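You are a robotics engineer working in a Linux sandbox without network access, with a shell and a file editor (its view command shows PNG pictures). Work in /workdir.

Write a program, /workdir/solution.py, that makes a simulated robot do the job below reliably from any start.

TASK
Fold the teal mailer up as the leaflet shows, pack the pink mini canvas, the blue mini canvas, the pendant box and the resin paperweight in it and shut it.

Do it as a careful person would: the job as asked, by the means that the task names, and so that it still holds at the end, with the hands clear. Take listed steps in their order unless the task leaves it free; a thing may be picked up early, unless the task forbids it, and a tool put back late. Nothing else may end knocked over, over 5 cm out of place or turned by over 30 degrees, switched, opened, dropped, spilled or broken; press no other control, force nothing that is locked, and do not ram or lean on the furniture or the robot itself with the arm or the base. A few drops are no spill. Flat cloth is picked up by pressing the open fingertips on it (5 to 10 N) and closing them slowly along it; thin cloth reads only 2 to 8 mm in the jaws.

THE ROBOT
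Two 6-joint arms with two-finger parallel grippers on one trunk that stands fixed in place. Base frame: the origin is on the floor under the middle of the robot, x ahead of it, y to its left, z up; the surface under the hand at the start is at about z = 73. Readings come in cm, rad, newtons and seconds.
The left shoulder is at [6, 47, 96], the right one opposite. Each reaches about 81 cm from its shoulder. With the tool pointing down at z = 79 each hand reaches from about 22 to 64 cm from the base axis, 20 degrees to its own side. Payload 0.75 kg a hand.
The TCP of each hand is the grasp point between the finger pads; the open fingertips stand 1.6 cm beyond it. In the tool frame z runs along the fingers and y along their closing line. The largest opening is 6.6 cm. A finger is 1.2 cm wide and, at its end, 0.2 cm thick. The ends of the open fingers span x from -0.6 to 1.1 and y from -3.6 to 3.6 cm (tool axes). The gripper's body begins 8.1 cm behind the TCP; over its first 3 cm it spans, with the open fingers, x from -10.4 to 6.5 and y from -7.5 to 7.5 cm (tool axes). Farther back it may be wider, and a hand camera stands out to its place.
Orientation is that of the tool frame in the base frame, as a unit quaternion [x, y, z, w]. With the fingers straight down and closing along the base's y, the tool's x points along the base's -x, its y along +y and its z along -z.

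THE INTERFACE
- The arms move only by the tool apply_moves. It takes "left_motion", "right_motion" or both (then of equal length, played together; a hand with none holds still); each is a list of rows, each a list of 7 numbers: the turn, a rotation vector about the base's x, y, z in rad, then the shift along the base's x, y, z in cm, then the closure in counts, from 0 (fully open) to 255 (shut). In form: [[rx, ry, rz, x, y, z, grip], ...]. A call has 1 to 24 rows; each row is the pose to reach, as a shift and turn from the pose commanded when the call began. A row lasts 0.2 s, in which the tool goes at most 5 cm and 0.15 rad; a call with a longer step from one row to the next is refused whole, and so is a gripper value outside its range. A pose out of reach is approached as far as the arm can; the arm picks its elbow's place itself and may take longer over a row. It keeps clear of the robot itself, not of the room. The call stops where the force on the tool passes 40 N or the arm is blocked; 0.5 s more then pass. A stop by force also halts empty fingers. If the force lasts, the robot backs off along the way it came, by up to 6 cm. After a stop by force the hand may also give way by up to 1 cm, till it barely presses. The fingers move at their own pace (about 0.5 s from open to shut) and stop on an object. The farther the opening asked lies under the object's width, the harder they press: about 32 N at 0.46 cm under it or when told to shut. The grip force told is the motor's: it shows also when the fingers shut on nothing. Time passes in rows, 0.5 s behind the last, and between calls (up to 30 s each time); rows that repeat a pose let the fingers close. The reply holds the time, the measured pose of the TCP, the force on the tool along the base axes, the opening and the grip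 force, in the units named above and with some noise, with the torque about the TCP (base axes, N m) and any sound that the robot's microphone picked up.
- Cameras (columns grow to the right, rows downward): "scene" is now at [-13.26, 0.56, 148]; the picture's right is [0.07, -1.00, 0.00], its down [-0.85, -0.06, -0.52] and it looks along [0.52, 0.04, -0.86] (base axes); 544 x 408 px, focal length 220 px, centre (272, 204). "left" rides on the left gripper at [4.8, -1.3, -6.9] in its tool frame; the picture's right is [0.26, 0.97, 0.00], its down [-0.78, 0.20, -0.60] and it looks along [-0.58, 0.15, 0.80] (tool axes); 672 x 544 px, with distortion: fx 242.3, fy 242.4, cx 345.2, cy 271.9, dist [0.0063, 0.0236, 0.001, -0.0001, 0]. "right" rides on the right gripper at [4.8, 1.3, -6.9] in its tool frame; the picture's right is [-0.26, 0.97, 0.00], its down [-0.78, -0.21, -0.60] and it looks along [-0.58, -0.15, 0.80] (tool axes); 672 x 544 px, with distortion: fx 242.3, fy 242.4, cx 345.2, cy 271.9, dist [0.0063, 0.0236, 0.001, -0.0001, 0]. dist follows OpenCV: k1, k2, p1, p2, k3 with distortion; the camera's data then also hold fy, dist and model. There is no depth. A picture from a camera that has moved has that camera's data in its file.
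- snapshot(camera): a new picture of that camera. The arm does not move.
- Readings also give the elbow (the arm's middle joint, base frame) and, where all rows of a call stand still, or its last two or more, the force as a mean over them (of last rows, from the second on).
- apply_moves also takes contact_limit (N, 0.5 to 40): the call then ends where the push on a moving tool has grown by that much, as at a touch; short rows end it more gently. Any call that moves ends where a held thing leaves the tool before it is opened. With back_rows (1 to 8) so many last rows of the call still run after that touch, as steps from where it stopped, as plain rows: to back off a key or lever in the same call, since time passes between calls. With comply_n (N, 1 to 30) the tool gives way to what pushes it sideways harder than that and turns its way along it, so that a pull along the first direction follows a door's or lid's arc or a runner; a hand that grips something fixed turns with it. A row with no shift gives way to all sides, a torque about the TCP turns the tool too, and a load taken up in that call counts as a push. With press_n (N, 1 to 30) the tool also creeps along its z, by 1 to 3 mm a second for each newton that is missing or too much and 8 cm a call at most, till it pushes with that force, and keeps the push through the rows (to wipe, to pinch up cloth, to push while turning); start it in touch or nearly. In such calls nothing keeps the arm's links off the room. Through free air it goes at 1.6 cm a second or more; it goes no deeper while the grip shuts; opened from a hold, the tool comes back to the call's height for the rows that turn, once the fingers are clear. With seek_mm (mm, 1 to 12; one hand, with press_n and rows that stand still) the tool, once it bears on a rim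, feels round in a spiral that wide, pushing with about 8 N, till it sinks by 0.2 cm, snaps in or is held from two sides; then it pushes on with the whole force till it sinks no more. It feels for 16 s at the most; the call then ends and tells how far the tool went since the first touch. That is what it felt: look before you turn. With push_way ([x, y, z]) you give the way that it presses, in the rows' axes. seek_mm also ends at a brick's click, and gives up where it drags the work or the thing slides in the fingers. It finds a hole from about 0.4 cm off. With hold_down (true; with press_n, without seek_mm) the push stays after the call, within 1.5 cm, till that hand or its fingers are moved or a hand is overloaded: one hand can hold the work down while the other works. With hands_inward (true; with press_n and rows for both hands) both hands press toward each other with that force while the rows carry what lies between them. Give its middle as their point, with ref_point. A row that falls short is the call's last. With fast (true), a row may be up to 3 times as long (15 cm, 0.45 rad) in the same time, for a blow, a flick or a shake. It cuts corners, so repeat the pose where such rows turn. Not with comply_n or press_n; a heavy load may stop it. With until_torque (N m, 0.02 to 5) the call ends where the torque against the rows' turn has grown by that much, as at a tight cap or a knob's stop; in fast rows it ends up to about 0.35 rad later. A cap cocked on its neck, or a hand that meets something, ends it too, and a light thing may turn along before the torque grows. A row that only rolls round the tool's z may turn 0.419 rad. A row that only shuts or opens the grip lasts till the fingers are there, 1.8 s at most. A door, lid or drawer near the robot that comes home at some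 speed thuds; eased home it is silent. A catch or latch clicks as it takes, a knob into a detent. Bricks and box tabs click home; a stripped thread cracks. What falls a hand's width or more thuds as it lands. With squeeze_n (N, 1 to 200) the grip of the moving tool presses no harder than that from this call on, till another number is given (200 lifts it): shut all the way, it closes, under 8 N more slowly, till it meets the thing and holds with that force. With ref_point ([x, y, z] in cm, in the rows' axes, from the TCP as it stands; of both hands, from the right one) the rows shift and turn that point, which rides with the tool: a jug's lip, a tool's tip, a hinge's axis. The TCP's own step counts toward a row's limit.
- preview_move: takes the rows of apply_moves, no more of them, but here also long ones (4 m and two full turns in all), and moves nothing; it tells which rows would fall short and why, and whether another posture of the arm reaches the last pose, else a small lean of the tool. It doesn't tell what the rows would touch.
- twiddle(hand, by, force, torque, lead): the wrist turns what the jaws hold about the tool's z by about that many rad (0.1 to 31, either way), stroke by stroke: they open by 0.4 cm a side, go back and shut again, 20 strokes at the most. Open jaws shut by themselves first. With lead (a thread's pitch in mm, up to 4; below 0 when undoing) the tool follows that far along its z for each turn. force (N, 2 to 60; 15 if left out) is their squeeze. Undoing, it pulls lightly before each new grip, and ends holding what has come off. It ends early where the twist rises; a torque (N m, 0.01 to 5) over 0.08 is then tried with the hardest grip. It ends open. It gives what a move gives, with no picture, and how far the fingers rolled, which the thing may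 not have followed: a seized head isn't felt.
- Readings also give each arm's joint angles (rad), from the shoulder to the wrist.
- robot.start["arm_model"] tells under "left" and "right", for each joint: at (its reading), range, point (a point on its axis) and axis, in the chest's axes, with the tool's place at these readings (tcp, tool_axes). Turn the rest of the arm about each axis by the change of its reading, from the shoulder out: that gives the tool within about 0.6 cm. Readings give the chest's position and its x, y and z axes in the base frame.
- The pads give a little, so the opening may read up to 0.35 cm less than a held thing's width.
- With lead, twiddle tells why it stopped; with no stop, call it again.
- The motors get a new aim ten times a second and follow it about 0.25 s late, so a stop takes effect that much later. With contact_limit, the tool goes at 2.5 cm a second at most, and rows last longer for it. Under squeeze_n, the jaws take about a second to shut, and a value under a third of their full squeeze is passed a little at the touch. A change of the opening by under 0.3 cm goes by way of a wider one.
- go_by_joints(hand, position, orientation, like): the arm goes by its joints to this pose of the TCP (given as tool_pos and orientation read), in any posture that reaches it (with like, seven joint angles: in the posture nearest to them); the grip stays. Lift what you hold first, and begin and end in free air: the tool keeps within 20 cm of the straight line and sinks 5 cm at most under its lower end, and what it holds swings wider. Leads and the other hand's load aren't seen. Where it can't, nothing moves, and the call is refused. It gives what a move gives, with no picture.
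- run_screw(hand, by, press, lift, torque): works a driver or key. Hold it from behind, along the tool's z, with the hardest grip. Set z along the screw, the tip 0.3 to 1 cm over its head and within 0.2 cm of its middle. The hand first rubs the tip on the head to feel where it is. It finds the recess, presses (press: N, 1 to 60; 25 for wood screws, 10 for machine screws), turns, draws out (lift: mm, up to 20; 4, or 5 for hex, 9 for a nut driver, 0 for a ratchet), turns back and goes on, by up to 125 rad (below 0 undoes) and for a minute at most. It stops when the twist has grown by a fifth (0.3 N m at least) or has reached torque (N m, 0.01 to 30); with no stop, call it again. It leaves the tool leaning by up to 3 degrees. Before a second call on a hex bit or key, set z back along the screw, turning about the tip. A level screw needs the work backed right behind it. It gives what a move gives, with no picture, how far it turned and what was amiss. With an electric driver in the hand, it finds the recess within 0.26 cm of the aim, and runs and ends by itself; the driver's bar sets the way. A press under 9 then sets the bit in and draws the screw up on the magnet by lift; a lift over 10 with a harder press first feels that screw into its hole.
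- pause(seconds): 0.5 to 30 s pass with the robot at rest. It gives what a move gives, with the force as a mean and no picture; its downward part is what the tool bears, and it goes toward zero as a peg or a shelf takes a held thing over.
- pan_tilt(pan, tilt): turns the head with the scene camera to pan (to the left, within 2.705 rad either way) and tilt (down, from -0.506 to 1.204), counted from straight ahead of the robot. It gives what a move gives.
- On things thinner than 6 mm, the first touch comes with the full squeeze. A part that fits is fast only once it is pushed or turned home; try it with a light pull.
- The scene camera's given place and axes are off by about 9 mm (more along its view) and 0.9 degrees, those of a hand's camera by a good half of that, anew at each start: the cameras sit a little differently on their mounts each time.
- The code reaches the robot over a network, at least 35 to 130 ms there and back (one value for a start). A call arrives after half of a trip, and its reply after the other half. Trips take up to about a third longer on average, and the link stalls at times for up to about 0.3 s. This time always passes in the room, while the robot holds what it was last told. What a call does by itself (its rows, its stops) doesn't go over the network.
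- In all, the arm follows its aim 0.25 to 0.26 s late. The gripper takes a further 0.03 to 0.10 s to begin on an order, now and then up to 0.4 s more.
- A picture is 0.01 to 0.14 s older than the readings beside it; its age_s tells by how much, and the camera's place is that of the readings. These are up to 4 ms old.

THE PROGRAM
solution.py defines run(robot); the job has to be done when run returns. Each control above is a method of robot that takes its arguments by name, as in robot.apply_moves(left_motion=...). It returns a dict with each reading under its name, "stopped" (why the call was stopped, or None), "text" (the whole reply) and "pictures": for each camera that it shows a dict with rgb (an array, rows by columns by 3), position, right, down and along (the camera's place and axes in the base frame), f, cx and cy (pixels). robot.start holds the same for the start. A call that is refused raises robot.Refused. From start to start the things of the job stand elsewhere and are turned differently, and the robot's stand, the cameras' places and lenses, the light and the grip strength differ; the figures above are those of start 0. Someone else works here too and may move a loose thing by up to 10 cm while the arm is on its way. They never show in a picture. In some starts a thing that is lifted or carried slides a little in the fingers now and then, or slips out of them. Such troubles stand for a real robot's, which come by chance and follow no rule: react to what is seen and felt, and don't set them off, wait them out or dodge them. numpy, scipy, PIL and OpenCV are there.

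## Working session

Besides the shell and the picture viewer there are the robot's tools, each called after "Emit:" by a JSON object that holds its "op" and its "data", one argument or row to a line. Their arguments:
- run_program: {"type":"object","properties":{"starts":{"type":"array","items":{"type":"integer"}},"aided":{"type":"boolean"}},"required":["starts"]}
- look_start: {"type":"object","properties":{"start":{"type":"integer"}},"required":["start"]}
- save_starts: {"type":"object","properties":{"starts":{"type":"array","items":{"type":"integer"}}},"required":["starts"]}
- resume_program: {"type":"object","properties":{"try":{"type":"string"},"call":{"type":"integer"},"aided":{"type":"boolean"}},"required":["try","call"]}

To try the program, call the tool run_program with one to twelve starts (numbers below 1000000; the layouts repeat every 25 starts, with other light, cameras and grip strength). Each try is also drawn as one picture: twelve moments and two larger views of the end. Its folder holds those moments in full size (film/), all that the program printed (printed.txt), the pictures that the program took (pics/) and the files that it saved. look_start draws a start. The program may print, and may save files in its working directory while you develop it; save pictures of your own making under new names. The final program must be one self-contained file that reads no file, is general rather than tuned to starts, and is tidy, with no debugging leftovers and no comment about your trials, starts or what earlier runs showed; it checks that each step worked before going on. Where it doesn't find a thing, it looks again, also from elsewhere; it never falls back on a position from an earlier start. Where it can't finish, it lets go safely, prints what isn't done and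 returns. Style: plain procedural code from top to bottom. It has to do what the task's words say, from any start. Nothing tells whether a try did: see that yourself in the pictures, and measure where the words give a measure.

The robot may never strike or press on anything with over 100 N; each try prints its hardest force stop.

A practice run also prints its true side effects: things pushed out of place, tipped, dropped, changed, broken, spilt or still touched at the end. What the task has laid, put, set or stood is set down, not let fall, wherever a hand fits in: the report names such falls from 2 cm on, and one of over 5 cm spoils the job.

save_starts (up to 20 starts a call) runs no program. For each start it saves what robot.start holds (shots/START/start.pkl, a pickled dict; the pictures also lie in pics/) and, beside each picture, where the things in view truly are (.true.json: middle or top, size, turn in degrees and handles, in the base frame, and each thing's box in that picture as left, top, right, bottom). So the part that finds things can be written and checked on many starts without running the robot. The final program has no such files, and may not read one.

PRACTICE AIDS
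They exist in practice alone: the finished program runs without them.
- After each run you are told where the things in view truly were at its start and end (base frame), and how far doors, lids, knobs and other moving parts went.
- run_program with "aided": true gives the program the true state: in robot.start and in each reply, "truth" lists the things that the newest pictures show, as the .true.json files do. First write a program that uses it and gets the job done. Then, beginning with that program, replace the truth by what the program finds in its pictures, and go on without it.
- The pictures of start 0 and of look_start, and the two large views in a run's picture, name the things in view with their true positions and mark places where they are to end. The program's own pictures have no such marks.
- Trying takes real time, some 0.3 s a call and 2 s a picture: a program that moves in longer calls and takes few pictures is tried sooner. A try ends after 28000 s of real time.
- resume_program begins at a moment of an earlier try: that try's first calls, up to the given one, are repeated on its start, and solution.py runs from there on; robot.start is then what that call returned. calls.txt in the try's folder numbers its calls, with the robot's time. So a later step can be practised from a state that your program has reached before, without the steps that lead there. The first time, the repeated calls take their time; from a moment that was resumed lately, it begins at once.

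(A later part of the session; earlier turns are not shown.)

```bash
cd /workdir/dev; cat p_look.py p_main.py dbg.py
```

```text
# ---------------------------------------------------------------- getting about
PARK = {'left': pose(frame(-UP, [0, 1, 0]), [31, 62, 104]), 'right': pose(frame(-UP, [0, 1, 0]), [30, -45, 103])}
# Points on the outside of a hand, in the tool frame: its fingers, their rail, the camera, the box behind and the wrist.
HAND = np.array([(x, y, z) for xs, ys, z in (((0.4,), (-3.5, 0, 3.5), 1.7), ((0,), (-5.5, 0, 5.5), -3), ((-2, 2), (-7.5, -2.5, 2.5, 7.5), -8),
                                             ((6.5,), (-2, 2), -7), ((-6.5, -11), (-2, 2), -9), ((-2.5, 2.5), (-2.5, 2.5), -16), ((-2.5, 2.5), (-2.5, 2.5), -22))
                 for x in xs for y in ys])


def sine(degrees):
    return np.sin(np.radians(degrees))


def cosine(degrees):
    return np.cos(np.radians(degrees))


def wrap(degrees):
    return (degrees + 180) % 360 - 180


def plan_posture(hand, poses):
    """How ill a way through these poses suits the arm at best, and the posture in which to begin it."""
    chain, way = S['chain'][hand], [as_read(hand, T) for T in poses]
    plans = [(follow(chain, q, way) + 0.15 * (q[4] * S['aim'][hand][4] < 0), q) for q in postures_for(chain, way[0])]
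    return min(plans, key=lambda plan: plan[0])


def strain(hand, poses):
    return plan_posture(hand, poses)[0]


def raised(T, height):
    return shifted(T, UP * max(0, height - T[2, 3]))


def swing(hand, q):
    """Goes through free air to a posture, joint by joint."""
    T = forward(S['chain'][hand], q)[0]
    try:
        note(S['robot'].go_by_joints(hand=hand, position=T[:3, 3].tolist(), orientation=Rot.from_matrix(T[:3, :3]).as_quat().tolist(),
                                     like=np.insert(q, 2, 0).tolist()))
    except S['robot'].Refused:
        return False
    S['lead'][hand] = np.zeros(6)
    rebase(hand)
    return True


def passing_height(T):
    """How high the tool must be, at this place and so turned, for the hand to pass over the mailer."""
    if 'mailer' not in S:
        return TABLE
    card = surface(S['angles']) @ S['mailer'][:3, :3].T + S['mailer'][:3, 3]
    hand = HAND @ T[:3, :3].T
    near = np.linalg.norm(card[:, None, :2] - T[:2, 3] - hand[:, :2], axis=2) < 4
    return np.where(near, card[:, 2:] + 3.5 - hand[:, 2], TABLE).max()


def travel(hand, goal, height=TABLE + 9, grip=None, then=()):
    """Goes up, across by the joints and down to the goal, in the posture that suits the poses to follow.
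    Keeps above the mailer and above the given height. Tells whether the hand got there."""
    chain = S['chain'][hand]
    up, over = (raised(T, max(height, passing_height(T))) for T in (aim_of(hand), goal))
    end = plan_posture(hand, [over, goal, *then])[1]
    start = inverse(chain, as_read(hand, up), S['aim'][hand])[0]
    if start[4] * end[4] > 0 and min(abs(start[4]), abs(end[4])) > 0.15:
        count = int(np.abs(end - start).max() / 0.11) + 1
        way = [forward(chain, start + (end - start) * i / count)[0] for i in range(count + 1)]
        way = [pose(T[:3, :3] @ S['twist'][hand], T[:3, 3] + S['shift'][hand]) for T in way]
        need = [max(height - 1, passing_height(T)) for T in way]
        way = [raised(T, max(need[max(i - 1, 0):i + 2])) for i, T in enumerate(way)]
        if play({hand: [(way[0], None)] + [(T, grip) for T in way[1:] + [goal]]}, step=4.5, turn=0.14):
            return True
        if S['now']['stopped']:
            return False
    height = max(height + 3, TABLE + 9 + surface(S['angles'])[:, 2].max())
    move(hand, raised(aim_of(hand), height), step=4.5)
    while end[1] > -0.8 and (np.c_[HAND, np.ones(len(HAND))] @ forward(chain, end)[0][2]).min() < height - 4:
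        end[1] -= 0.04
    swing(hand, end)
    return np.abs(joints(hand) - end).max() < 0.5 and move(hand, over, goal, grip=grip, step=4.5)


def park(hand):
    if np.linalg.norm(true_pose(hand)[:3, 3] - PARK[hand][:3, 3]) > 4:
        travel(hand, PARK[hand], TABLE + 12)


# ---------------------------------------------------------------- keeping track of the mailer
def look(hand, loose=None, wide=1, astray=0.25):
    """Takes a picture with a hand's camera and corrects the mailer's pose, its loose creases and the hand's own pose.
    wide scales the doubt about the mailer's pose, astray is that about the hand's place. Tells whether the mailer was recognised."""
    pic, read, before = snapshot(hand), read_pose(hand), S['mailer']
    moved = np.abs(joints(hand) - S['looked'][hand]).max() if hand in S['looked'] else None
    still = moved is not None and moved < 0.03
    twist, shift = (S['twist'][hand], S['shift'][hand]) if still else (S['usual'][hand], np.zeros(3))
    unsure = 3.5 if moved is None else 1.3 + min(1.2, 0.5 * moved)

    def slack(wide, astray):
        hand_slack = [0.01] * 3 + [0.06] * 3 if still else [np.radians(unsure + astray)] * 3 + [astray, astray, 0.15 + astray / 3]
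        return np.r_[0.05 * wide, 1.2 * wide, 1.2 * wide, hand_slack]

    def poses(w):
        return before @ nudge([0, 0, *w[:3], 0]), pose(read[:3, :3] @ twist @ cv2.Rodrigues(w[3:6])[0], read[:3, 3] + shift + w[6:])

    def view(w):
        M, T = poses(w)
        return np.linalg.inv(M) @ T @ S['mount'][hand]

    w, angles, matched, total = fit_hand_view(pic, view, slack(wide, astray), S['angles'], loose or {}, max(wide, 2 * astray))
    if matched < max(25, 0.7 * total):
        other = seek_in_view(pic, view, slack(wide, 1.6 * astray) if astray > 1 else slack(3.5, astray), S['angles'], loose or {})
        if other[2] > 1.2 * matched + 10 and other[2] / other[3] > matched / max(total, 1) + 0.12:
            w, angles, matched, total = other
    S['fit'] = pic, view(w), angles, matched, total, w
    if matched < max(18, 0.4 * total) or np.abs(w / slack(wide, astray))[3:].max() > (8 if still else 4):
        return False
    S['angles'], (S['mailer'], T) = angles, poses(w)
    S['twist'][hand], S['shift'][hand] = read[:3, :3].T @ T[:3, :3], shift + w[6:]
    S['usual'][hand] = S['usual'][hand] @ cv2.Rodrigues(w[3:6] * (1 if moved is None else 0.3))[0]
    S['looked'][hand] = joints(hand)
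    return True


def seen_from_head():
    """The mailer's pose as the head's camera sees it near where it is thought to be, or None."""
    pic = snapshot('scene')
    cam = np.linalg.inv(S['mailer']) @ camera_of(pic)
    w, _, matched, total = fit_view(pic, lambda w: nudge(w) @ cam, [0.004, 0.004, 0.1, 2, 2, 0.6], S['angles'], {}, (10, 8, 6, 4, 3, 3))
    return level(S['mailer'] @ np.linalg.inv(nudge(w))) if matched > max(70, 0.3 * total) else None


def square_up(seen, trust):
    """The left hand's camera cannot tell a turn of the hand about the upright from one of the mailer; the head's can. Turns both to agree with it."""
    error = 90 if seen is None else wrap(yaw_of(seen) - yaw_of(S['mailer']))
    if abs(error) < 8:
        T, turn = true_pose('left'), turn_about(UP, trust * error)
        S['mailer'] = pose(turn, T[:3, 3] - turn @ T[:3, 3]) @ S['mailer']
        S['twist']['left'] = S['twist']['left'] @ turn_about(T[2, :3], trust * error)
        S['usual']['left'] = S['usual']['left'] @ turn_about(T[2, :3], trust ** 3 * error)


def overview():
    """A pose from which the left hand's camera sees the mailer."""
    x, y = S['mailer'][:2, 3]
    height = 27 if S['angles'].get('back', 0) > 20 and S['angles'].get('lid', 0) < 60 else 17
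    return pose(frame(-UP, [0, 1, 0]), [np.clip(x - 5, 30, 48), max(y, 5), TABLE + height])


def find_mailer(loose=None):
    """Finds the mailer afresh: roughly with the head's camera, then with the left hand's. A box looks alike from both ends, so it is taken not to have turned round."""
    yaws = yaw_of(S['mailer']) + np.arange(-108, 109, 6) if angle_of('outerL') > 80 else np.arange(-180, 180, 6)
    for pan, tilt in ((0.45, 0.95), (0.1, 1.0), (0.75, 0.9)):
        park('left')
        note(S['robot'].pan_tilt(pan=pan, tilt=tilt))
        T = mailer_in_scene(snapshot('scene'), S['angles'], yaws)
        if T is None:
            continue
        S['mailer'] = T
        travel('left', overview(), TABLE + 17)
        if look('left', loose, 3):
            square_up(T, 1)
            return True
    return False


def see_mailer(loose=None, wide=2):
    """Looks for the mailer from where the left hand is, then from above, then afresh."""
    return look('left', loose, wide) or (travel('left', overview(), TABLE + 17) and look('left', loose, wide)) or find_mailer(loose)


def apart(T, U):
    """How far two poses lie from each other, in cm; five degrees count as one."""
    return np.linalg.norm(gap(T, U) * [12, 12, 12, 1, 1, 1])


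def come_to(way_of, loose, grip=0):
    """Brings the left hand to the first pose of a way, and looks at the mailer from there.
    way_of gives the way, which is worked out anew if the mailer is not where it was thought to be."""
    sought = False
    for _ in range(4):
        way = way_of()
        if strain('left', way) > 3.5:
            return False
        there = travel('left', way[0], grip=grip, then=way[1:])
        if there and (look('left', loose, 0.8) or sought):
            square_up(seen_from_head(), 0.75)
            if apart(way_of()[0], way[0]) < 4:
                return True
        else:
            sought = find_mailer(loose)
    return False


def pinch(hand, T):
    """Shuts the fingers at a pose. Tells whether they then hold card."""
    settle(hand, T)
    move(hand, *[T] * 4, grip=255, squeeze_n=200, touching=True)
    return has_card(hand)


def has_card(hand):
    return 0.08 < S['now'][hand + '_grip_width'] < 0.7


def unpinch(hand, opening=4.0):
    move(hand, *[aim_of(hand)] * 2, grip=counts(opening), squeeze_n=200, touching=True)
    rebase(hand)


# ---------------------------------------------------------------- the job
def job():
    """The steps in their order: what each is, and the call that does it and tells whether it worked."""
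    return [('find the mailer', find_mailer),
            ('fold the front wall up', fold_front),
            ('fold the back wall up and its right ear in', fold_back),
            ('fold the left back ear in', fold_ear, 'bearL'),
            ('fold the left front ear in', fold_ear, 'fearL'),
            ('fold the right front ear in', fold_ear, 'fearR'),
            ('raise the side walls', crease_sides),
            ('lock the right side wall', close_side, 'R'),
            ('lock the left side wall', close_side, 'L'),
            ('bend the right wing of the lid', fold_wing, 'R'),
            ('bend the left wing of the lid', fold_wing, 'L'),
            *[('pack the ' + name, pack, name) for name in THINGS],
            ('bend the tuck flap', fold_tuck),
            ('shut the lid', close_mailer)]


def clear_hands():
    """Sets down whatever a hand still holds, and takes both hands away."""
    for hand in HANDS:
        if S['grip'][hand] and S['now'][hand + '_grip_width'] > 3.5 and S['now'][hand + '_grip_force'] > 5:
            T = aim_of(hand)
            move(hand, shifted(T, UP * (TABLE + 1 - T[2, 3])), contact_limit=8)
        if S['grip'][hand]:
            unpinch(hand, 6.6)
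        park(hand)


def run(robot):
    begin(robot)
    steps = job()
    try:
        park('right')
        while steps and any(steps[0][1](*steps[0][2:]) for _ in range(4)):
            steps.pop(0)
    except robot.Refused as refusal:
        print('A move was refused:', refusal)
    clear_hands()
    print('Not done: ' + ', '.join(step[0] for step in steps) if steps else 'The mailer is folded, packed and shut.')
import pickle,time,os
np.set_printoptions(precision=2,suppress=True,linewidth=200)
TR={}
_note=note
def note(r):
    for e in r.get('truth',[]): TR[e['name']]=e
    if 'truth' in r: S['truth']=r['truth']
    if 'heard' in r.get('text',''): print('   HEARD',NC[0],[l for l in r['text'].split('\n') if 'heard' in l])
    if r.get('stopped'): print('  STOP',NC[0],str(r['stopped'])[:130])
    elif 'text' in r:
        x=[l for l in extra(r) if 'heard' not in l]
        if x: print('   TEXT',NC[0],x)
    return _note(r)
SHORT={'front wall':'front','back wall':'back','lid':'lid','tuck flap':'tuck'}
for _s,_S in (('left','L'),('right','R')):
    for _a,_b in (('front ear','fear'),('back ear','bear'),('outer wall','outer'),('wall top','top'),('inner wall','inner'),('lid wing','wing')): SHORT[_s+' '+_a]=_b+_S
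def tangles(cur=True):
    return {SHORT[e['name'][12:]]:e['now'] for e in (S.get('truth',[]) if cur else TR.values()) if 'now' in e}
def fmt(d,lim=1.5): return ' '.join(f"{n}={a:.0f}" for n,a in sorted(d.items()) if abs(a)>=lim)
def angs():
    m=TR.get('teal mailer'); s='' if m is None else f"{m['centre']} y{m['yaw']:.0f} t{m['tilt']:.0f} "
    return s+fmt(tangles())
def extra(r):
    return [l[:260] for l in r['text'].split('\n') if not any(l.startswith(k) for k in ('t:','left_','right_','chest','head','left joints','right joints','stops so','stopped in','taken'))]
def show(tag,h='left',tip=None):
    r=S['now']; tip=tip_of() if tip is None else tip
    print(f"{NC[0]} {tag} {h[0]} {where(h,tip).round(1)} F{np.array(r[h+'_ft_force']).round(0)} w{r[h+'_grip_width']:.1f} | {angs()}",*extra(r))
def true_mailer():
    m=TR['teal mailer']; S['mailer']=flat_pose(*m['centre'][:2],m['yaw'])
_look=look; NL=[0]
def look(hand,*a,**k):
    t=time.process_time(); M0=S['mailer']; A0=dict(S['angles']); g0=np.linalg.inv(M0)@true_pose(hand)@S['mount'][hand]
    ok=_look(hand,*a,**k); pic,cam,ang,n,tot,w=S['fit']; M=S['mailer']; m=TR.get('teal mailer'); ta=tangles()
    e='' if m is None else f"err {M[:2,3]-m['centre'][:2]} {wrap(yaw_of(M)-m['yaw']):.1f}"
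    d=' '.join(f"{q}={v:.0f}"+(f"({ta[q]:.0f})" if q in ta else '') for q,v in ang.items() if q in ((a[0] if a else k.get('loose')) or {}))
    print(f"{NC[0]} look{NL[0]} {hand[0]} {'ok' if ok else 'FAIL'} {n}/{tot} {e} {d} tw{np.degrees(w[3:6]).round(1)} sh{w[6:].round(1)} {time.process_time()-t:.1f}s")
    pickle.dump(dict(pic={q:v for q,v in pic.items() if q not in('white','teal','light','is_teal','grid','bright')},guess=g0,before=A0,cam=cam,angles=ang,args=(a,k),truth=tangles(False),hand=hand,ok=ok),open(f'look{NL[0]:03d}.pkl','wb')); NL[0]+=1
    if not ok and CHEAT:
        snapshot('scene'); true_mailer(); S['angles'].update(tangles()); return True
    return ok
CHEAT=False
NC=[0]
class Spy:
    def __init__(s,r): s.r=r; s.start=r.start; s.Refused=r.Refused
    def __getattr__(s,n):
        def f(**k):
            NC[0]+=1
            try: r=getattr(s.r,n)(**k)
            except s.Refused as e: print('  REFUSED',NC[0],n,str(e)[:200]); raise
            if n=='go_by_joints': print('  joints',NC[0],k['hand'],np.degrees(k['like']).round(),'->',np.degrees(r[k['hand']+'_joint angles']).round(),'t',S['now']['t'],r['t'])
            return r
        return f
def checkpoint(name):
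    print('CHECKPOINT',name,NC[0],'t',S['now']['t'])
    pickle.dump(({k:v for k,v in S.items() if k not in('robot','now','fit')},NC[0],TR),open(f'cp_{name}.pkl','wb'))
def restore(robot,path):
    st,NC[0],tr=pickle.load(open(path,'rb')); S.update(st); TR.update(tr); S['robot']=Spy(robot); note(robot.start); S.setdefault('usual',dict(S['twist'])); S.setdefault('looked',{'left':joints('left')}); S.setdefault('clicks',0)
_print=print; _log=open('log.txt','a')
def print(*a,**k): _print(*a,file=_log,flush=True)

def rep(t,tip=None,cam='left',h='left'):
    snapshot(cam); show(t,h,tip=tip)
def both(t,tip=None,side='L'):
    a={}
    if S['grip']['right']>200: snapshot('right'); a=tangles()
    snapshot('left'); a.update(tangles()); r=S['now']; m=TR['teal mailer']
    print(f"{NC[0]} {t} {where('left',corner() if tip is None else tip).round(1)} F{np.array(r['left_ft_force']).round(0)} R{np.array(r['right_ft_force']).round(0)} w{r['left_grip_width']:.2f} | {m['centre']} y{m['yaw']:.0f} t{m['tilt']:.0f}",' '.join(f'{k}={v:.1f}' for k,v in sorted(a.items()) if k in('front','back','lid') or k[-1]==side))
def thing_truth(name):
    e=TR.get({'pink canvas':'pink mini canvas','blue canvas':'blue mini canvas','paperweight':'resin paperweight'}.get(name,name))
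    return None if e is None else (e['centre'][:2],e['foot_top_z'][1],e['yaw'],e['tilt'])
def lidrep(t):
    a={}
    for c in ('scene','left'): snapshot(c); a.update(tangles())
    r=S['now']; m=TR['teal mailer']
    print(f"{NC[0]} {t} F{np.array(r['left_ft_force']).round(0)} e{(S['mailer'][:3,:3].T@gap(true_pose('left'),aim_of('left'))[3:]).round(1)}{np.degrees(S['mailer'][:3,:3].T@gap(true_pose('left'),aim_of('left'))[:3]).round(0)} w{r['left_grip_width']:.2f} | {m['centre']} y{m['yaw']:.0f} t{m['tilt']:.0f}",' '.join(f'{k}={v:.1f}' for k,v in sorted(a.items()) if k in('front','back','lid','tuck','wingL','wingR')))

import sys,traceback
T0=time.time(); LIMIT=2400
class Enough(Exception): pass
_play=play
def play(ways,*a,**k):
    if time.time()-T0>LIMIT: raise Enough()
    ok=_play(ways,*a,**k); f=sys._getframe(1); names=[]
    while f and len(names)<2:
        if f.f_code.co_name not in('move','wrapped','<genexpr>','play'): names.append(f.f_code.co_name)
        f=f.f_back
    h=list(ways)[0]; r=S['now']
    if 'mailer' in S: print(f"  {NC[0]} t{r['t']:.0f} {'<'.join(names)} {h[0]} {where(h,tip_of()).round(1)} e{apart(true_pose(h),list(ways.values())[0][-1][0]):.1f} F{np.array(r[h+'_ft_force']).round(0)} w{r[h+'_grip_width']:.2f} | {angs()}")
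    return ok
STEPN={}
def _wrap(name,cp):
    f=globals()[name]
    def wrapped(*a,**k):
        tag=name+''.join('_'+x.replace(' ','') for x in a if isinstance(x,str))
        if cp:
            STEPN[tag]=STEPN.get(tag,-1)+1; checkpoint(tag+str(STEPN[tag]))
        else: print('>',NC[0],tag,*[np.round(x,1) for x in a if isinstance(x,(int,float))])
        r=f(*a,**k)
        M=S.get('mailer')
        print('##' if cp else '<',NC[0],tag,'->',r if not isinstance(r,(np.ndarray,tuple)) else 'val',f"t{S['now']['t']:.0f} wall{time.time()-T0:.0f}",'' if M is None else f"M{M[:2,3]} {yaw_of(M):.0f}",fmt(S['angles']) if cp else '')
        if cp: print('## true',fmt(tangles(False)))
        return r
    globals()[name]=wrapped
for _n in 'fold_front fold_back fold_ear crease_sides close_side fold_wing pack fold_tuck shut_lid'.split(): _wrap(_n,True)
for _n in 'find_mailer drag lift_edge scoop_up take_flap carry station come_to work_ear hold_lid lock_side pin_down crease_flap take_thing stow lined_up lid_is_shut'.split(): _wrap(_n,False)
_see_thing=see_thing
def see_thing(name):
    T,pic=_see_thing(name); print('   scene',name,None if T is None else (T[:3,3],round(yaw_of(T))),'true',thing_truth(name)); return T,pic
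_look_at_thing=look_at_thing
def look_at_thing(hand,name,near):
    T=_look_at_thing(hand,name,near); print('   thing',hand,name,None if T is None else (T[:3,3],round(yaw_of(T))),'true',thing_truth(name)); return T
_choose_hold=choose_hold
def choose_hold(name,T):
    c=_choose_hold(name,T); print('   choice',c); return c
_square_up=square_up
def square_up(seen,trust):
    m=TR.get('teal mailer'); b=yaw_of(S['mailer']); _square_up(seen,trust)
    if m: print(f"   square hand {wrap(b-m['yaw']):.1f} head",None if seen is None else round(wrap(yaw_of(seen)-m['yaw']),1),'err',S['mailer'][:2,3]-m['centre'][:2])
def go_on(first=0,last=99,tries=2):
    steps=job()[first:last]
    try:
        while steps and any(steps[0][1](*steps[0][2:]) for _ in range(tries)): steps.pop(0)
        print('### END',len(steps),'left',[s[0] for s in steps[:1]],'t',S['now']['t'])
        if not steps and last==99: clear_hands(); snapshot('scene'); print('### FINAL',angs())
    except Exception: print('### CRASH',traceback.format_exc())
def run(robot):
    begin(Spy(robot)); note(robot.start); park('right'); go_on()
```

```bash
cd /workdir/dev; cat p_ops.py; cat off.py; cat t_wing2.py
```

```text
# ---------------------------------------------------------------- sliding the flat blank
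HUB = (38.5, 39.0)


def pressing(force):
    return {'press_n': force, 'push_way': [0, 0, -1], 'touching': True}


def press_down(hand, T, force, **options):
    """Sets the fingertips down at a pose and presses."""
    move(hand, shifted(T, UP * 1.2))
    settle(hand, shifted(T, UP * 1.2), 0.15)
    move(hand, shifted(T, UP * 0.1), step=1)
    return move(hand, *[aim_of(hand)] * 5, **pressing(force), **options)


def lift_off(hand, by=5, grip=None, **options):
    move(hand, shifted(aim_of(hand), UP * 1.2), touching=True, grip=grip, **options)
    rebase(hand)
    move(hand, shifted(aim_of(hand), UP * by))


def middle_of(M):
    """The point about which the flat blank turns in the least room, and its yaw."""
    return np.array([*(M @ [0, 5, 0, 1])[:2], yaw_of(M)])


def ride(stops):
    """Mailer poses, a small step apart, through stops of its middle and yaw."""
    way = []
    for a, b in zip(stops, stops[1:]):
        a, b = np.array(a), np.array(b)
        count = int(max(np.linalg.norm(b[:2] - a[:2]) / 2.5, abs(b[2] - a[2]) / 6)) + 1
        way += [flat_pose(*(a + (b - a) * i / count)) @ pose(np.eye(3), [0, -5, 0]) for i in range(1, count + 1)]
    return way


def drag(spots, shift, turn):
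    """Presses the open fingertips on one of these spots of the flat blank and drags it. The fingers slip, so they go farther than it should."""
    def stroke(spot, s):
        start = middle_of(S['mailer'])
        way = [S['mailer']] + ride([start, start + [*(1.15 * shift), turn]])
        turns = [turn_about(UP, turn * f) @ frame(-UP, [0, s, 0]) for f in np.linspace(-0.3, 0.7, len(way))]
        return [M @ pose(R, [*spot, CARD] - R @ tip_of()) for M, R in zip(way, turns)]

    def cost(choice):
        way = stroke(*choice)
        return strain('left', way[::3] + way[-1:]) + max(0, 33 - min(T[0, 3] for T in way)) + 0.02 * np.linalg.norm(choice[0])

    choice = min([(spot, s) for spot in spots for s in (1, -1)], key=cost)
    before = S['mailer']
    travel('left', shifted(stroke(*choice)[0], UP * 7), grip=0)
    if not see_mailer() or apart(before, S['mailer']) > 3 or true_pose('left')[2, 3] > TABLE + 12:
        return
    way = stroke(*choice)
    press_down('left', way[0], 7)
    sunk = aim_of('left')[2, 3] - way[0][2, 3]
    move('left', *[shifted(T, UP * sunk) for T in way[1:]], step=2.6, turn=0.14, led=False, **pressing(7))
    lift_off('left')
    find_mailer()


def bring_blank():
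    """Drags the flat blank to where it can be turned, and turns it till its front crease points roughly along the arm."""
    for _ in range(12):
        x, y, yaw = middle_of(S['mailer'])
        shift = np.array(HUB) - (x, y)
        turn = min((wrap(goal - yaw) for goal in (-22, 183)), key=abs)
        if np.linalg.norm(shift) > (4 if abs(turn) > 22 else 6):
            drag([(0, 0), (0, 8), (0, 16), (7, 0), (-7, 0), (14, 0), (-14, 0), (0, -7)], shift, 0)
        elif abs(turn) > 22:
            drag([(12.2 * a, 5.9 * b) for a in (1, -1) for b in (1, -1)], shift, np.clip(turn, -60, 60))
        else:
            return True
    return False


# ---------------------------------------------------------------- bending flaps
# A hinge is a point on a crease and the way the flat flap points from it, in the mailer frame.
FRONT = (np.array([-2.4, -5.9, 0]), np.array([0, -1.0, 0]))
NOTCH = (np.array([0, -5.9, 0]), FRONT[1])
EAR = (np.array([9.5, 8.3, 0]), np.array([1.0, 0, 0]))


def angle_of(name):
    return S['angles'].get(name, 0.0)


def outward(side):
    return np.array([1.0 if side == 'R' else -1.0, 0, 0])


def stepwise(stops, size=8):
    """Points between the stops, a small step apart."""
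    stops = np.array(stops, float)
    return [a + (b - a) * f for a, b in zip(stops, stops[1:]) for f in np.linspace(0, 1, int(np.abs(b - a).max() / size) + 2)[1:]]


def rolled(out, s, roll):
    """The tool's turn with the fingers across a crease, leaning inward by roll; the finger s is the outer one."""
    return frame(-UP * cosine(roll) + out * sine(roll), s * (out * cosine(roll) + UP * sine(roll)))


def on_flap(hinge, s, angle, radius=2.9):
    """The tool's pose with the fingers along a flap that stands at this angle, and their tips this far from the crease."""
    crease, out = hinge
    return at(crease + UP * CARD / 2 + radius * (out * cosine(angle) + UP * sine(angle)), rolled(out, s, angle - 90), tip_of())


def better_way_round(way_of):
    """Which of the left hand's two ways round suits a way; way_of gives the poses for each."""
    return min((1, -1), key=lambda s: strain('left', way_of(s)))


def lift_edge(name, hinge, depth):
    """Lifts a flat flap a little: one fingertip presses behind its crease, the other catches its edge, and the hand rolls over.
    Tells whether a finger then fits under it."""
    crease, out = hinge
    spot = crease - out * min(6.35 - depth, 1.45)
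    s = better_way_round(lambda s: [at(spot + UP * 4, rolled(out, s, r), tip_of(-s)) for r in (0, 42, -50)])

    def over(height, roll=-2.6):
        return at(spot + UP * height, rolled(out, s, roll), tip_of(-s))

    if not come_to(lambda: [over(4), over(0, 42)], {name: 8}):
        return False
    held = 0
    if press_down('left', over(0.2), 13, led=False):
        move('left', aim_of('left'), aim_of('left'), grip=counts(depth - 0.7), squeeze_n=11, led=False, **pressing(13))
        tip = tip_of(-s, S['now']['left_grip_width'])
        pivot = (np.linalg.inv(S['mailer']) @ aim_of('left') @ [*tip, 1])[:3]
        for roll in (2, 4.5, 7, 10, 14, 19, 26, 34, 42):
            pivot[2] = (np.linalg.inv(S['mailer']) @ aim_of('left') @ [*tip, 1])[2]
            move('left', at(pivot - out * 0.06 * (roll + 2.6), rolled(out, s, roll), tip), turn=0.06, led=False, **pressing(13))
            if S['now']['left_grip_force'] < 3:
                break
            held = roll
    S['angles'][name] = max(angle_of(name), 0.68 * held - 7)
    lift_off('left', 4, grip=0, squeeze_n=200)
    move('left', over(7, 0))
    return see_mailer({name: 14}) and held >= 26 and angle_of(name) > 14


def scoop_up(hinge, name, length):
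    """Slides a fingertip along the table under a lifted flap, pinches the flap and bends it till it stays well up."""
    crease, out = hinge
    s = better_way_round(lambda s: [on_flap(hinge, s, a) for a in (32, 70, 110)])

    def scoop(reach, height, roll=-59, opening=6.6):
        return at(crease + out * reach + UP * height, rolled(out, s, roll), tip_of(s, opening))

    if not come_to(lambda: [scoop(8, 3), scoop(2.6, 0.2), on_flap(hinge, s, 110)], {name: 6}):
        return
    reach = length * cosine(angle_of(name)) - np.clip(1.65 * length * sine(angle_of(name)), 1.5, 2.8)
    move('left', scoop(length + 1.2, 0.8))
    settle('left', scoop(length + 1.2, 0.8))
    move('left', scoop(length + 0.8, 0), scoop(reach - 0.3, 0), step=1, touching=True)
    play({'left': [(scoop(reach * (1 - 0.2 * f), 0.1 + 0.8 * reach * f, -59 + 14 * f, 6.6 * (1 - f)), int(255 * f)) for f in np.linspace(0.1, 1, 8)]},
         touching=True, squeeze_n=200)
    move('left', *[on_flap(hinge, s, 45, reach + 0.6)] * 3, grip=255, touching=True)
    if has_card('left'):
        move('left', *[on_flap(hinge, s, a, reach + 0.6) for a, in stepwise([[45], [112], [60]])], touching=True, turn=0.09)
        S['angles'][name] = 55 if has_card('left') else 35
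    unpinch('left', 6)
    move('left', on_flap(hinge, s, 60, 9.5))
    see_mailer({name: 30})


def raise_flap(hinge, name, length, edge, bring):
    """Gets a flat flap up far enough to be pinched. edge tells where to lift it; bring takes the mailer to where that can be done."""
    for _ in range(14):
        if angle_of(name) > 41:
            return True
        if bring() and (angle_of(name) > 24 or lift_edge(name, *edge)):
            scoop_up(hinge, name, length)
    return False


def take_flap(hinge, name, s, then=list):
    """Pinches a raised flap; then gives the poses that are to follow. Tells whether the hand holds it."""
    def on(radius):
        return on_flap(hinge, s, max(angle_of(name), 50), radius)

    if not come_to(lambda: [on(8.5), on(2.9), *then()], {name: 5}, counts(4.5)):
        return False
    move('left', on(7), on(2.9))
    if pinch('left', on(2.9)):
        S['angles'][name] = max(angle_of(name), 50)
        return True
    unpinch('left', 6.6)
    move('left', on(9))
    see_mailer({name: 30})
    return False


def bend(hinge, name, s, to):
    """Turns the held flap about its crease. Tells whether the hand still has it."""
    way = [on_flap(hinge, s, a) for a, in stepwise([[angle_of(name)], [to]])]
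    S['angles'][name] = to
    return move('left', *way, touching=True, turn=0.09) and has_card('left')


def leave_flap(hinge, name, s, rest):
    """Eases the held flap back to where it will rest, and lets go."""
    bend(hinge, name, s, rest)
    unpinch('left', 4.5)
    move('left', on_flap(hinge, s, rest, 9))


# ---------------------------------------------------------------- carrying the mailer by its front wall
def carry_way(goal, by):
    """The mailer's poses on its way to a goal, turning by so many degrees. It swings out to turn, away from the things on the table."""
    if angle_of('back') < 40:
        a, b = middle_of(S['mailer']), middle_of(goal)
        b[2] = a[2] + by
        return ride([a, *([(*HUB, a[2]), (*HUB, b[2])] if abs(by) > 40 else []), b])
    start = np.array([*S['mailer'][:2, 3], yaw_of(S['mailer'])])
    end = np.array([*goal[:2, 3], start[2] + by])
    count = int(max(np.linalg.norm((end - start)[:2]) / 2.5, abs(by) / 6)) + 1
    swing_out = np.array([0, max(0, 31 - (start[1] + end[1]) / 2) * min(1, abs(by) / 90), 0])
    return [flat_pose(*(start + (end - start) * f + swing_out * sine(180 * f))) for f in np.linspace(0, 1, count + 1)[1:]]


def carried(s, goal, by):
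    """The hand's poses that slide the mailer to a goal, turning it by about so many degrees."""
    grasp = np.linalg.inv(S['mailer']) @ on_flap(FRONT, s, max(angle_of('front'), 80))
    return [M @ grasp for M in carry_way(goal, by + wrap(yaw_of(goal) - yaw_of(S['mailer']) - by))]


def slide(s, goal, by):
    """Slides the mailer by the held front wall."""
    grasp = np.linalg.inv(S['mailer']) @ on_flap(FRONT, s, max(angle_of('front'), 80))
    move('left', *carried(s, goal, by), touching=True)
    S['mailer'] = level(true_pose('left') @ np.linalg.inv(grasp))
    S['angles']['front'] = max(angle_of('front'), 80)


def leave_front(s):
    """Lets go of the front wall. While the side walls do not hold it yet, it is first stood upright."""
    if angle_of('outerR') < 80:
        bend(FRONT, 'front', s, 94)
    leave_flap(FRONT, 'front', s, 87)
    S['angles']['front'] = 84 if angle_of('outerR') < 80 else 87


def carry(goal):
    """Slides the mailer toward a goal: all the way, or half of it if the arm cannot turn it so far in one go."""
    def cost(choice):
        way = carried(*choice)
        return strain('left', [on_flap(FRONT, choice[0], 84, 8.5)] + way[::3] + way[-1:]) + abs(choice[2]) / 400

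    by = wrap(yaw_of(goal) - yaw_of(S['mailer']))
    turns = [by] + [by - 360 * np.sign(by)] * int(abs(by) > 150)
    choice = min([(s, goal, turn) for s in (1, -1) for turn in turns], key=cost)
    if cost(choice) > 1.8 and abs(by) > 60:
        choice = min([(s, flat_pose(42, 36, yaw_of(S['mailer']) + turn / 2), turn / 2) for s in (1, -1) for turn in turns], key=cost)
    if take_flap(FRONT, 'front', choice[0], lambda: carried(*choice)[::3]):
        slide(*choice)
        leave_front(choice[0])
        see_mailer()


def station(x, y, yaw, near=3):
    """Brings the mailer to a place. Tells whether it then stands there."""
    for tries in range(5):
        if apart(S['mailer'], flat_pose(x, y, yaw)) < near + 0.5 * tries:
            return True
        carry(flat_pose(x, y, yaw))
    return False


# ---------------------------------------------------------------- the front and back walls and their ears
BACK_STATION = (48, 45, 87)


def fold_front():
    """Raises the front wall and holds it far over till its crease has set."""
    def way(s):
        return [on_flap(FRONT, s, a) for a in (55, 100, 147)]

    if not raise_flap(FRONT, 'front', 5.7, (NOTCH, 4.9), bring_blank):
        return False
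    s = better_way_round(way)
    if not ((strain('left', way(s)) < 2 or station(40, 33, -15)) and take_flap(FRONT, 'front', s, lambda: way(s))):
        return False
    held = bend(FRONT, 'front', s, 147)
    if held:
        wait(24)
    leave_flap(FRONT, 'front', s, 92)
    S['angles']['front'] = 84
    return see_mailer({'front': 8 if held else 48}) and held and angle_of('front') > 78


def wall_of(ear):
    return 'front' if ear[0] == 'f' else 'back'


def on_ear(ear, s, slant, wall, angle, back=0.0):
    """The tool's pose on an ear, for these angles of its wall and itself. The fingers come over its top edge, or slanted from its tip."""
    sx, sy = outward(ear[-1])[0], 1 if ear[0] == 'b' else -1
    turns, shifts = fold({wall_of(ear): wall, ear: angle})
    k, out = NAMES.index(ear), np.array([sx * sine(slant), sy * cosine(slant), 0])
    return at(turns[k] @ (np.array([sx * (11.7 + slant / 100), sy * 8.9, 0]) + back * out) + shifts[k], turns[k] @ frame(-out, s * UP), tip_of())


def work_ear(ear, stops, slants):
    """Pinches an ear and takes it through these angles of its wall and itself, waiting where a crease is to set.
    Tells whether both then stand."""
    wall = wall_of(ear)

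    def now():
        return angle_of(wall), angle_of(ear)

    def way(s, slant):
        return [on_ear(ear, s, slant, *now(), 7)] + [on_ear(ear, s, slant, *a) for a in [now()] + stops]

    s, slant = min([(s, slant) for s in (1, -1) for slant in slants], key=lambda c: strain('left', way(*c)))
    if not come_to(lambda: way(s, slant), {ear: 6, wall: 5, 'lid': 2}, counts(4.5)):
        return False
    move('left', on_ear(ear, s, slant, *now(), 4.5), on_ear(ear, s, slant, *now()))
    held = pinch('left', on_ear(ear, s, slant, *now()))
    for stop in stops:
        if held:
            move('left', *[shifted(on_ear(ear, s, slant, *a), UP * 0.3) for a in stepwise([now(), stop])], touching=True, turn=0.09)
            S['angles'].update({wall: stop[0], ear: stop[1]})
            held = has_card('left')
        if held and max(stop) > 120:
            wait(24 if stop[0] > 120 else 10)
    unpinch('left', 5.5)
    move('left', on_ear(ear, s, slant, *now(), 1.5), shifted(on_ear(ear, s, slant - 15 * (slant > 30), *now(), 3), 3.5 * UP))
    if held:
        S['angles'].update({wall: 76, ear: 74})
    done = see_mailer({ear: 14, wall: 6, 'lid': 2} if held else {ear: 42, wall: 42}) and held and min(now()) > 52
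    if done:
        S['angles'][ear] = np.clip(angle_of(ear), 72, 84)
    return done


def fold_back():
    """Raises the back wall by its right ear, and folds that ear in."""
    if angle_of('back') < 40 and not raise_flap(EAR, 'bearR', 5.4, (EAR, 5.4), lambda: station(*BACK_STATION, 3.5)):
        return False
    stops = [(45, 25)] * (angle_of('back') < 40) + [(90, 0), (143, -18), (62, 0), (62, 142), (82, 86)]
    return station(*BACK_STATION, 5) and work_ear('bearR', stops, [50])


def fold_ear(ear):
    if ear == 'bearL':
        return station(45, 43, 92) and work_ear(ear, [(62, 0), (62, 142), (82, 86)], [50])
    return station(40, 43, 88, 4) and work_ear(ear, [(62, 0), (62, 142), (86, 86)], [0, 20, 40])
import pickle
for f in 'p_head p_model p_see p_finger p_arm p_move p_look p_ops p_side p_item p_pack p_shut p_main'.split(): exec(open(f'/workdir/dev/{f}.py').read())
np.set_printoptions(precision=2,suppress=True,linewidth=200)
def cp(path):
    st,_,tr=pickle.load(open('/workdir/runs/'+path+'.pkl','rb')); S.update(st); return tr
def _box(x,y,z,d=0.9):
    g=np.array(np.meshgrid(*[np.linspace(a,b,int((b-a)/d)+2) for a,b in (x,y,z)],indexing='ij')).reshape(3,-1).T
    lo,hi=g.min(0),g.max(0); return g[((g==lo)|(g==hi)).any(1)]
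PARTS={'rail':_box((-2,2.3),(-7.5,7.5),(-11.7,-8.1)),'cube':_box((4,6.5),(-2.3,2.3),(-10,-7)),'wrist':_box((-2.5,2.5),(-2.5,2.5),(-24,-11.7)),
 'box':_box((-2.2,2.2),(-2.3,2.3),(-1.6,1.6))@turn_about([0,1,0],-30).T+[-8.5,0,-10.9]}
def finger_points(w,s):
    P=[]
    for t in np.arange(0,9.7,0.5):
        x0,x1=max(-0.2-0.03*t-0.3*max(0,t-3),-1.8),min(0.85+0.21*t,1.9); y1=min(0.2+0.416*t,3.1)
        P+=[(x,s*(w/2+y),1.64-t) for x in np.linspace(x0,x1,4) for y in np.linspace(0,y1,4)]
    return np.array(P)
FAR=[cv2.distanceTransform((CHART!=k).astype(np.uint8),cv2.DIST_L2,5)/20 for k in range(len(NAMES))]
def clearance(T,angles,w=0.3,skip=(),skip_fingers=()):
    """T: tool pose in the mailer frame -> sorted list of (gap, part, panel)"""
    out=[]; sh=fold(angles)
    for part,P in {**PARTS,'f+':finger_points(w,1),'f-':finger_points(w,-1)}.items():
        Q=P@T[:3,:3].T+T[:3,3]; out.append((round(Q[:,2].min(),1),part,'table'))
        for k,n in enumerate(NAMES):
            if n in skip or (part[0]=='f' and n in skip_fingers): continue
            L=(Q-sh[1][k])@sh[0][k]; c=np.clip((L[:,0]+24)*20,0,959).astype(int); r=np.clip((L[:,1]+14)*20,0,899).astype(int)
            out.append((round(max(0,np.hypot(FAR[k][r,c],L[:,2]).min()-0.14),1),part,n))
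    return sorted(out)
def rel(T): return np.linalg.inv(S['mailer'])@T
def worst(lst,n=3): return ' '.join(f'{g:.1f}:{p}/{q}' for g,p,q in lst[:n])
HANDPTS=np.vstack(list(PARTS.values()))[::7]
def trouble(hand,poses,detail=False):
    bad,q=plan_posture(hand,poses); qs=[]; T=as_read(hand,poses[0]); keep=0
    if bad>3 and not detail: return bad
    for goal in poses:
        for T in between(T,as_read(hand,goal),8,0.3):
            if detail: q=inverse(S['chain'][hand],T,q)[0]; qs.append(q)
            P=HANDPTS@T[:3,:3].T+T[:3,3]; low=P[P[:,2]<90]
            keep=max(keep,0.3*max(0,22-low[:,0].min()) if len(low) else 0)
    return (bad+keep,np.degrees(np.array(qs))) if detail else bad+keep
def footprint(M,angles):
    P=rim_points(fold(angles),np.array([0,0,50.]),RIM)[0]@M[:3,:3].T+M[:3,3]; return P.min(0),P.max(0)
exec(open('/workdir/dev/off.py').read())
cp('085_start3/cp_fold_wing_R0')
for h in HANDS: S['twist'][h]=np.eye(3); S['shift'][h]=np.zeros(3)
S['angles'].update(back=86,lid=0); S['mailer']=flat_pose(41,27,92)
R=rel(on_wing('L')); RP=np.vstack([*PARTS.values(),finger_points(0.3,1),finger_points(0.3,-1)])@R[:3,:3].T+R[:3,3]
from scipy.spatial import cKDTree
tree=cKDTree(RP)
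for slant in (40,45,52,60):
    for a in (100,125,147):
        T=rel(on_card('wingR',(11.4,18.6),slant,-1,a)); LP=np.vstack([*PARTS.values()])@T[:3,:3].T+T[:3,3]
        print(slant,a,worst(clearance(T,{**S['angles'],'wingR':a},0.3,skip_fingers=('wingR',)),4),'right hand',tree.query(LP)[0].min().round(1))
for slant in (-60,):
    for a in (142,157):
        T=rel(on_card('wingL',(-11.4,18.6),slant,-1,a))
        print(slant,a,worst(clearance(T,{**S['angles'],'wingL':a,'wingR':85},0.3,skip_fingers=('wingL',)),4))
```

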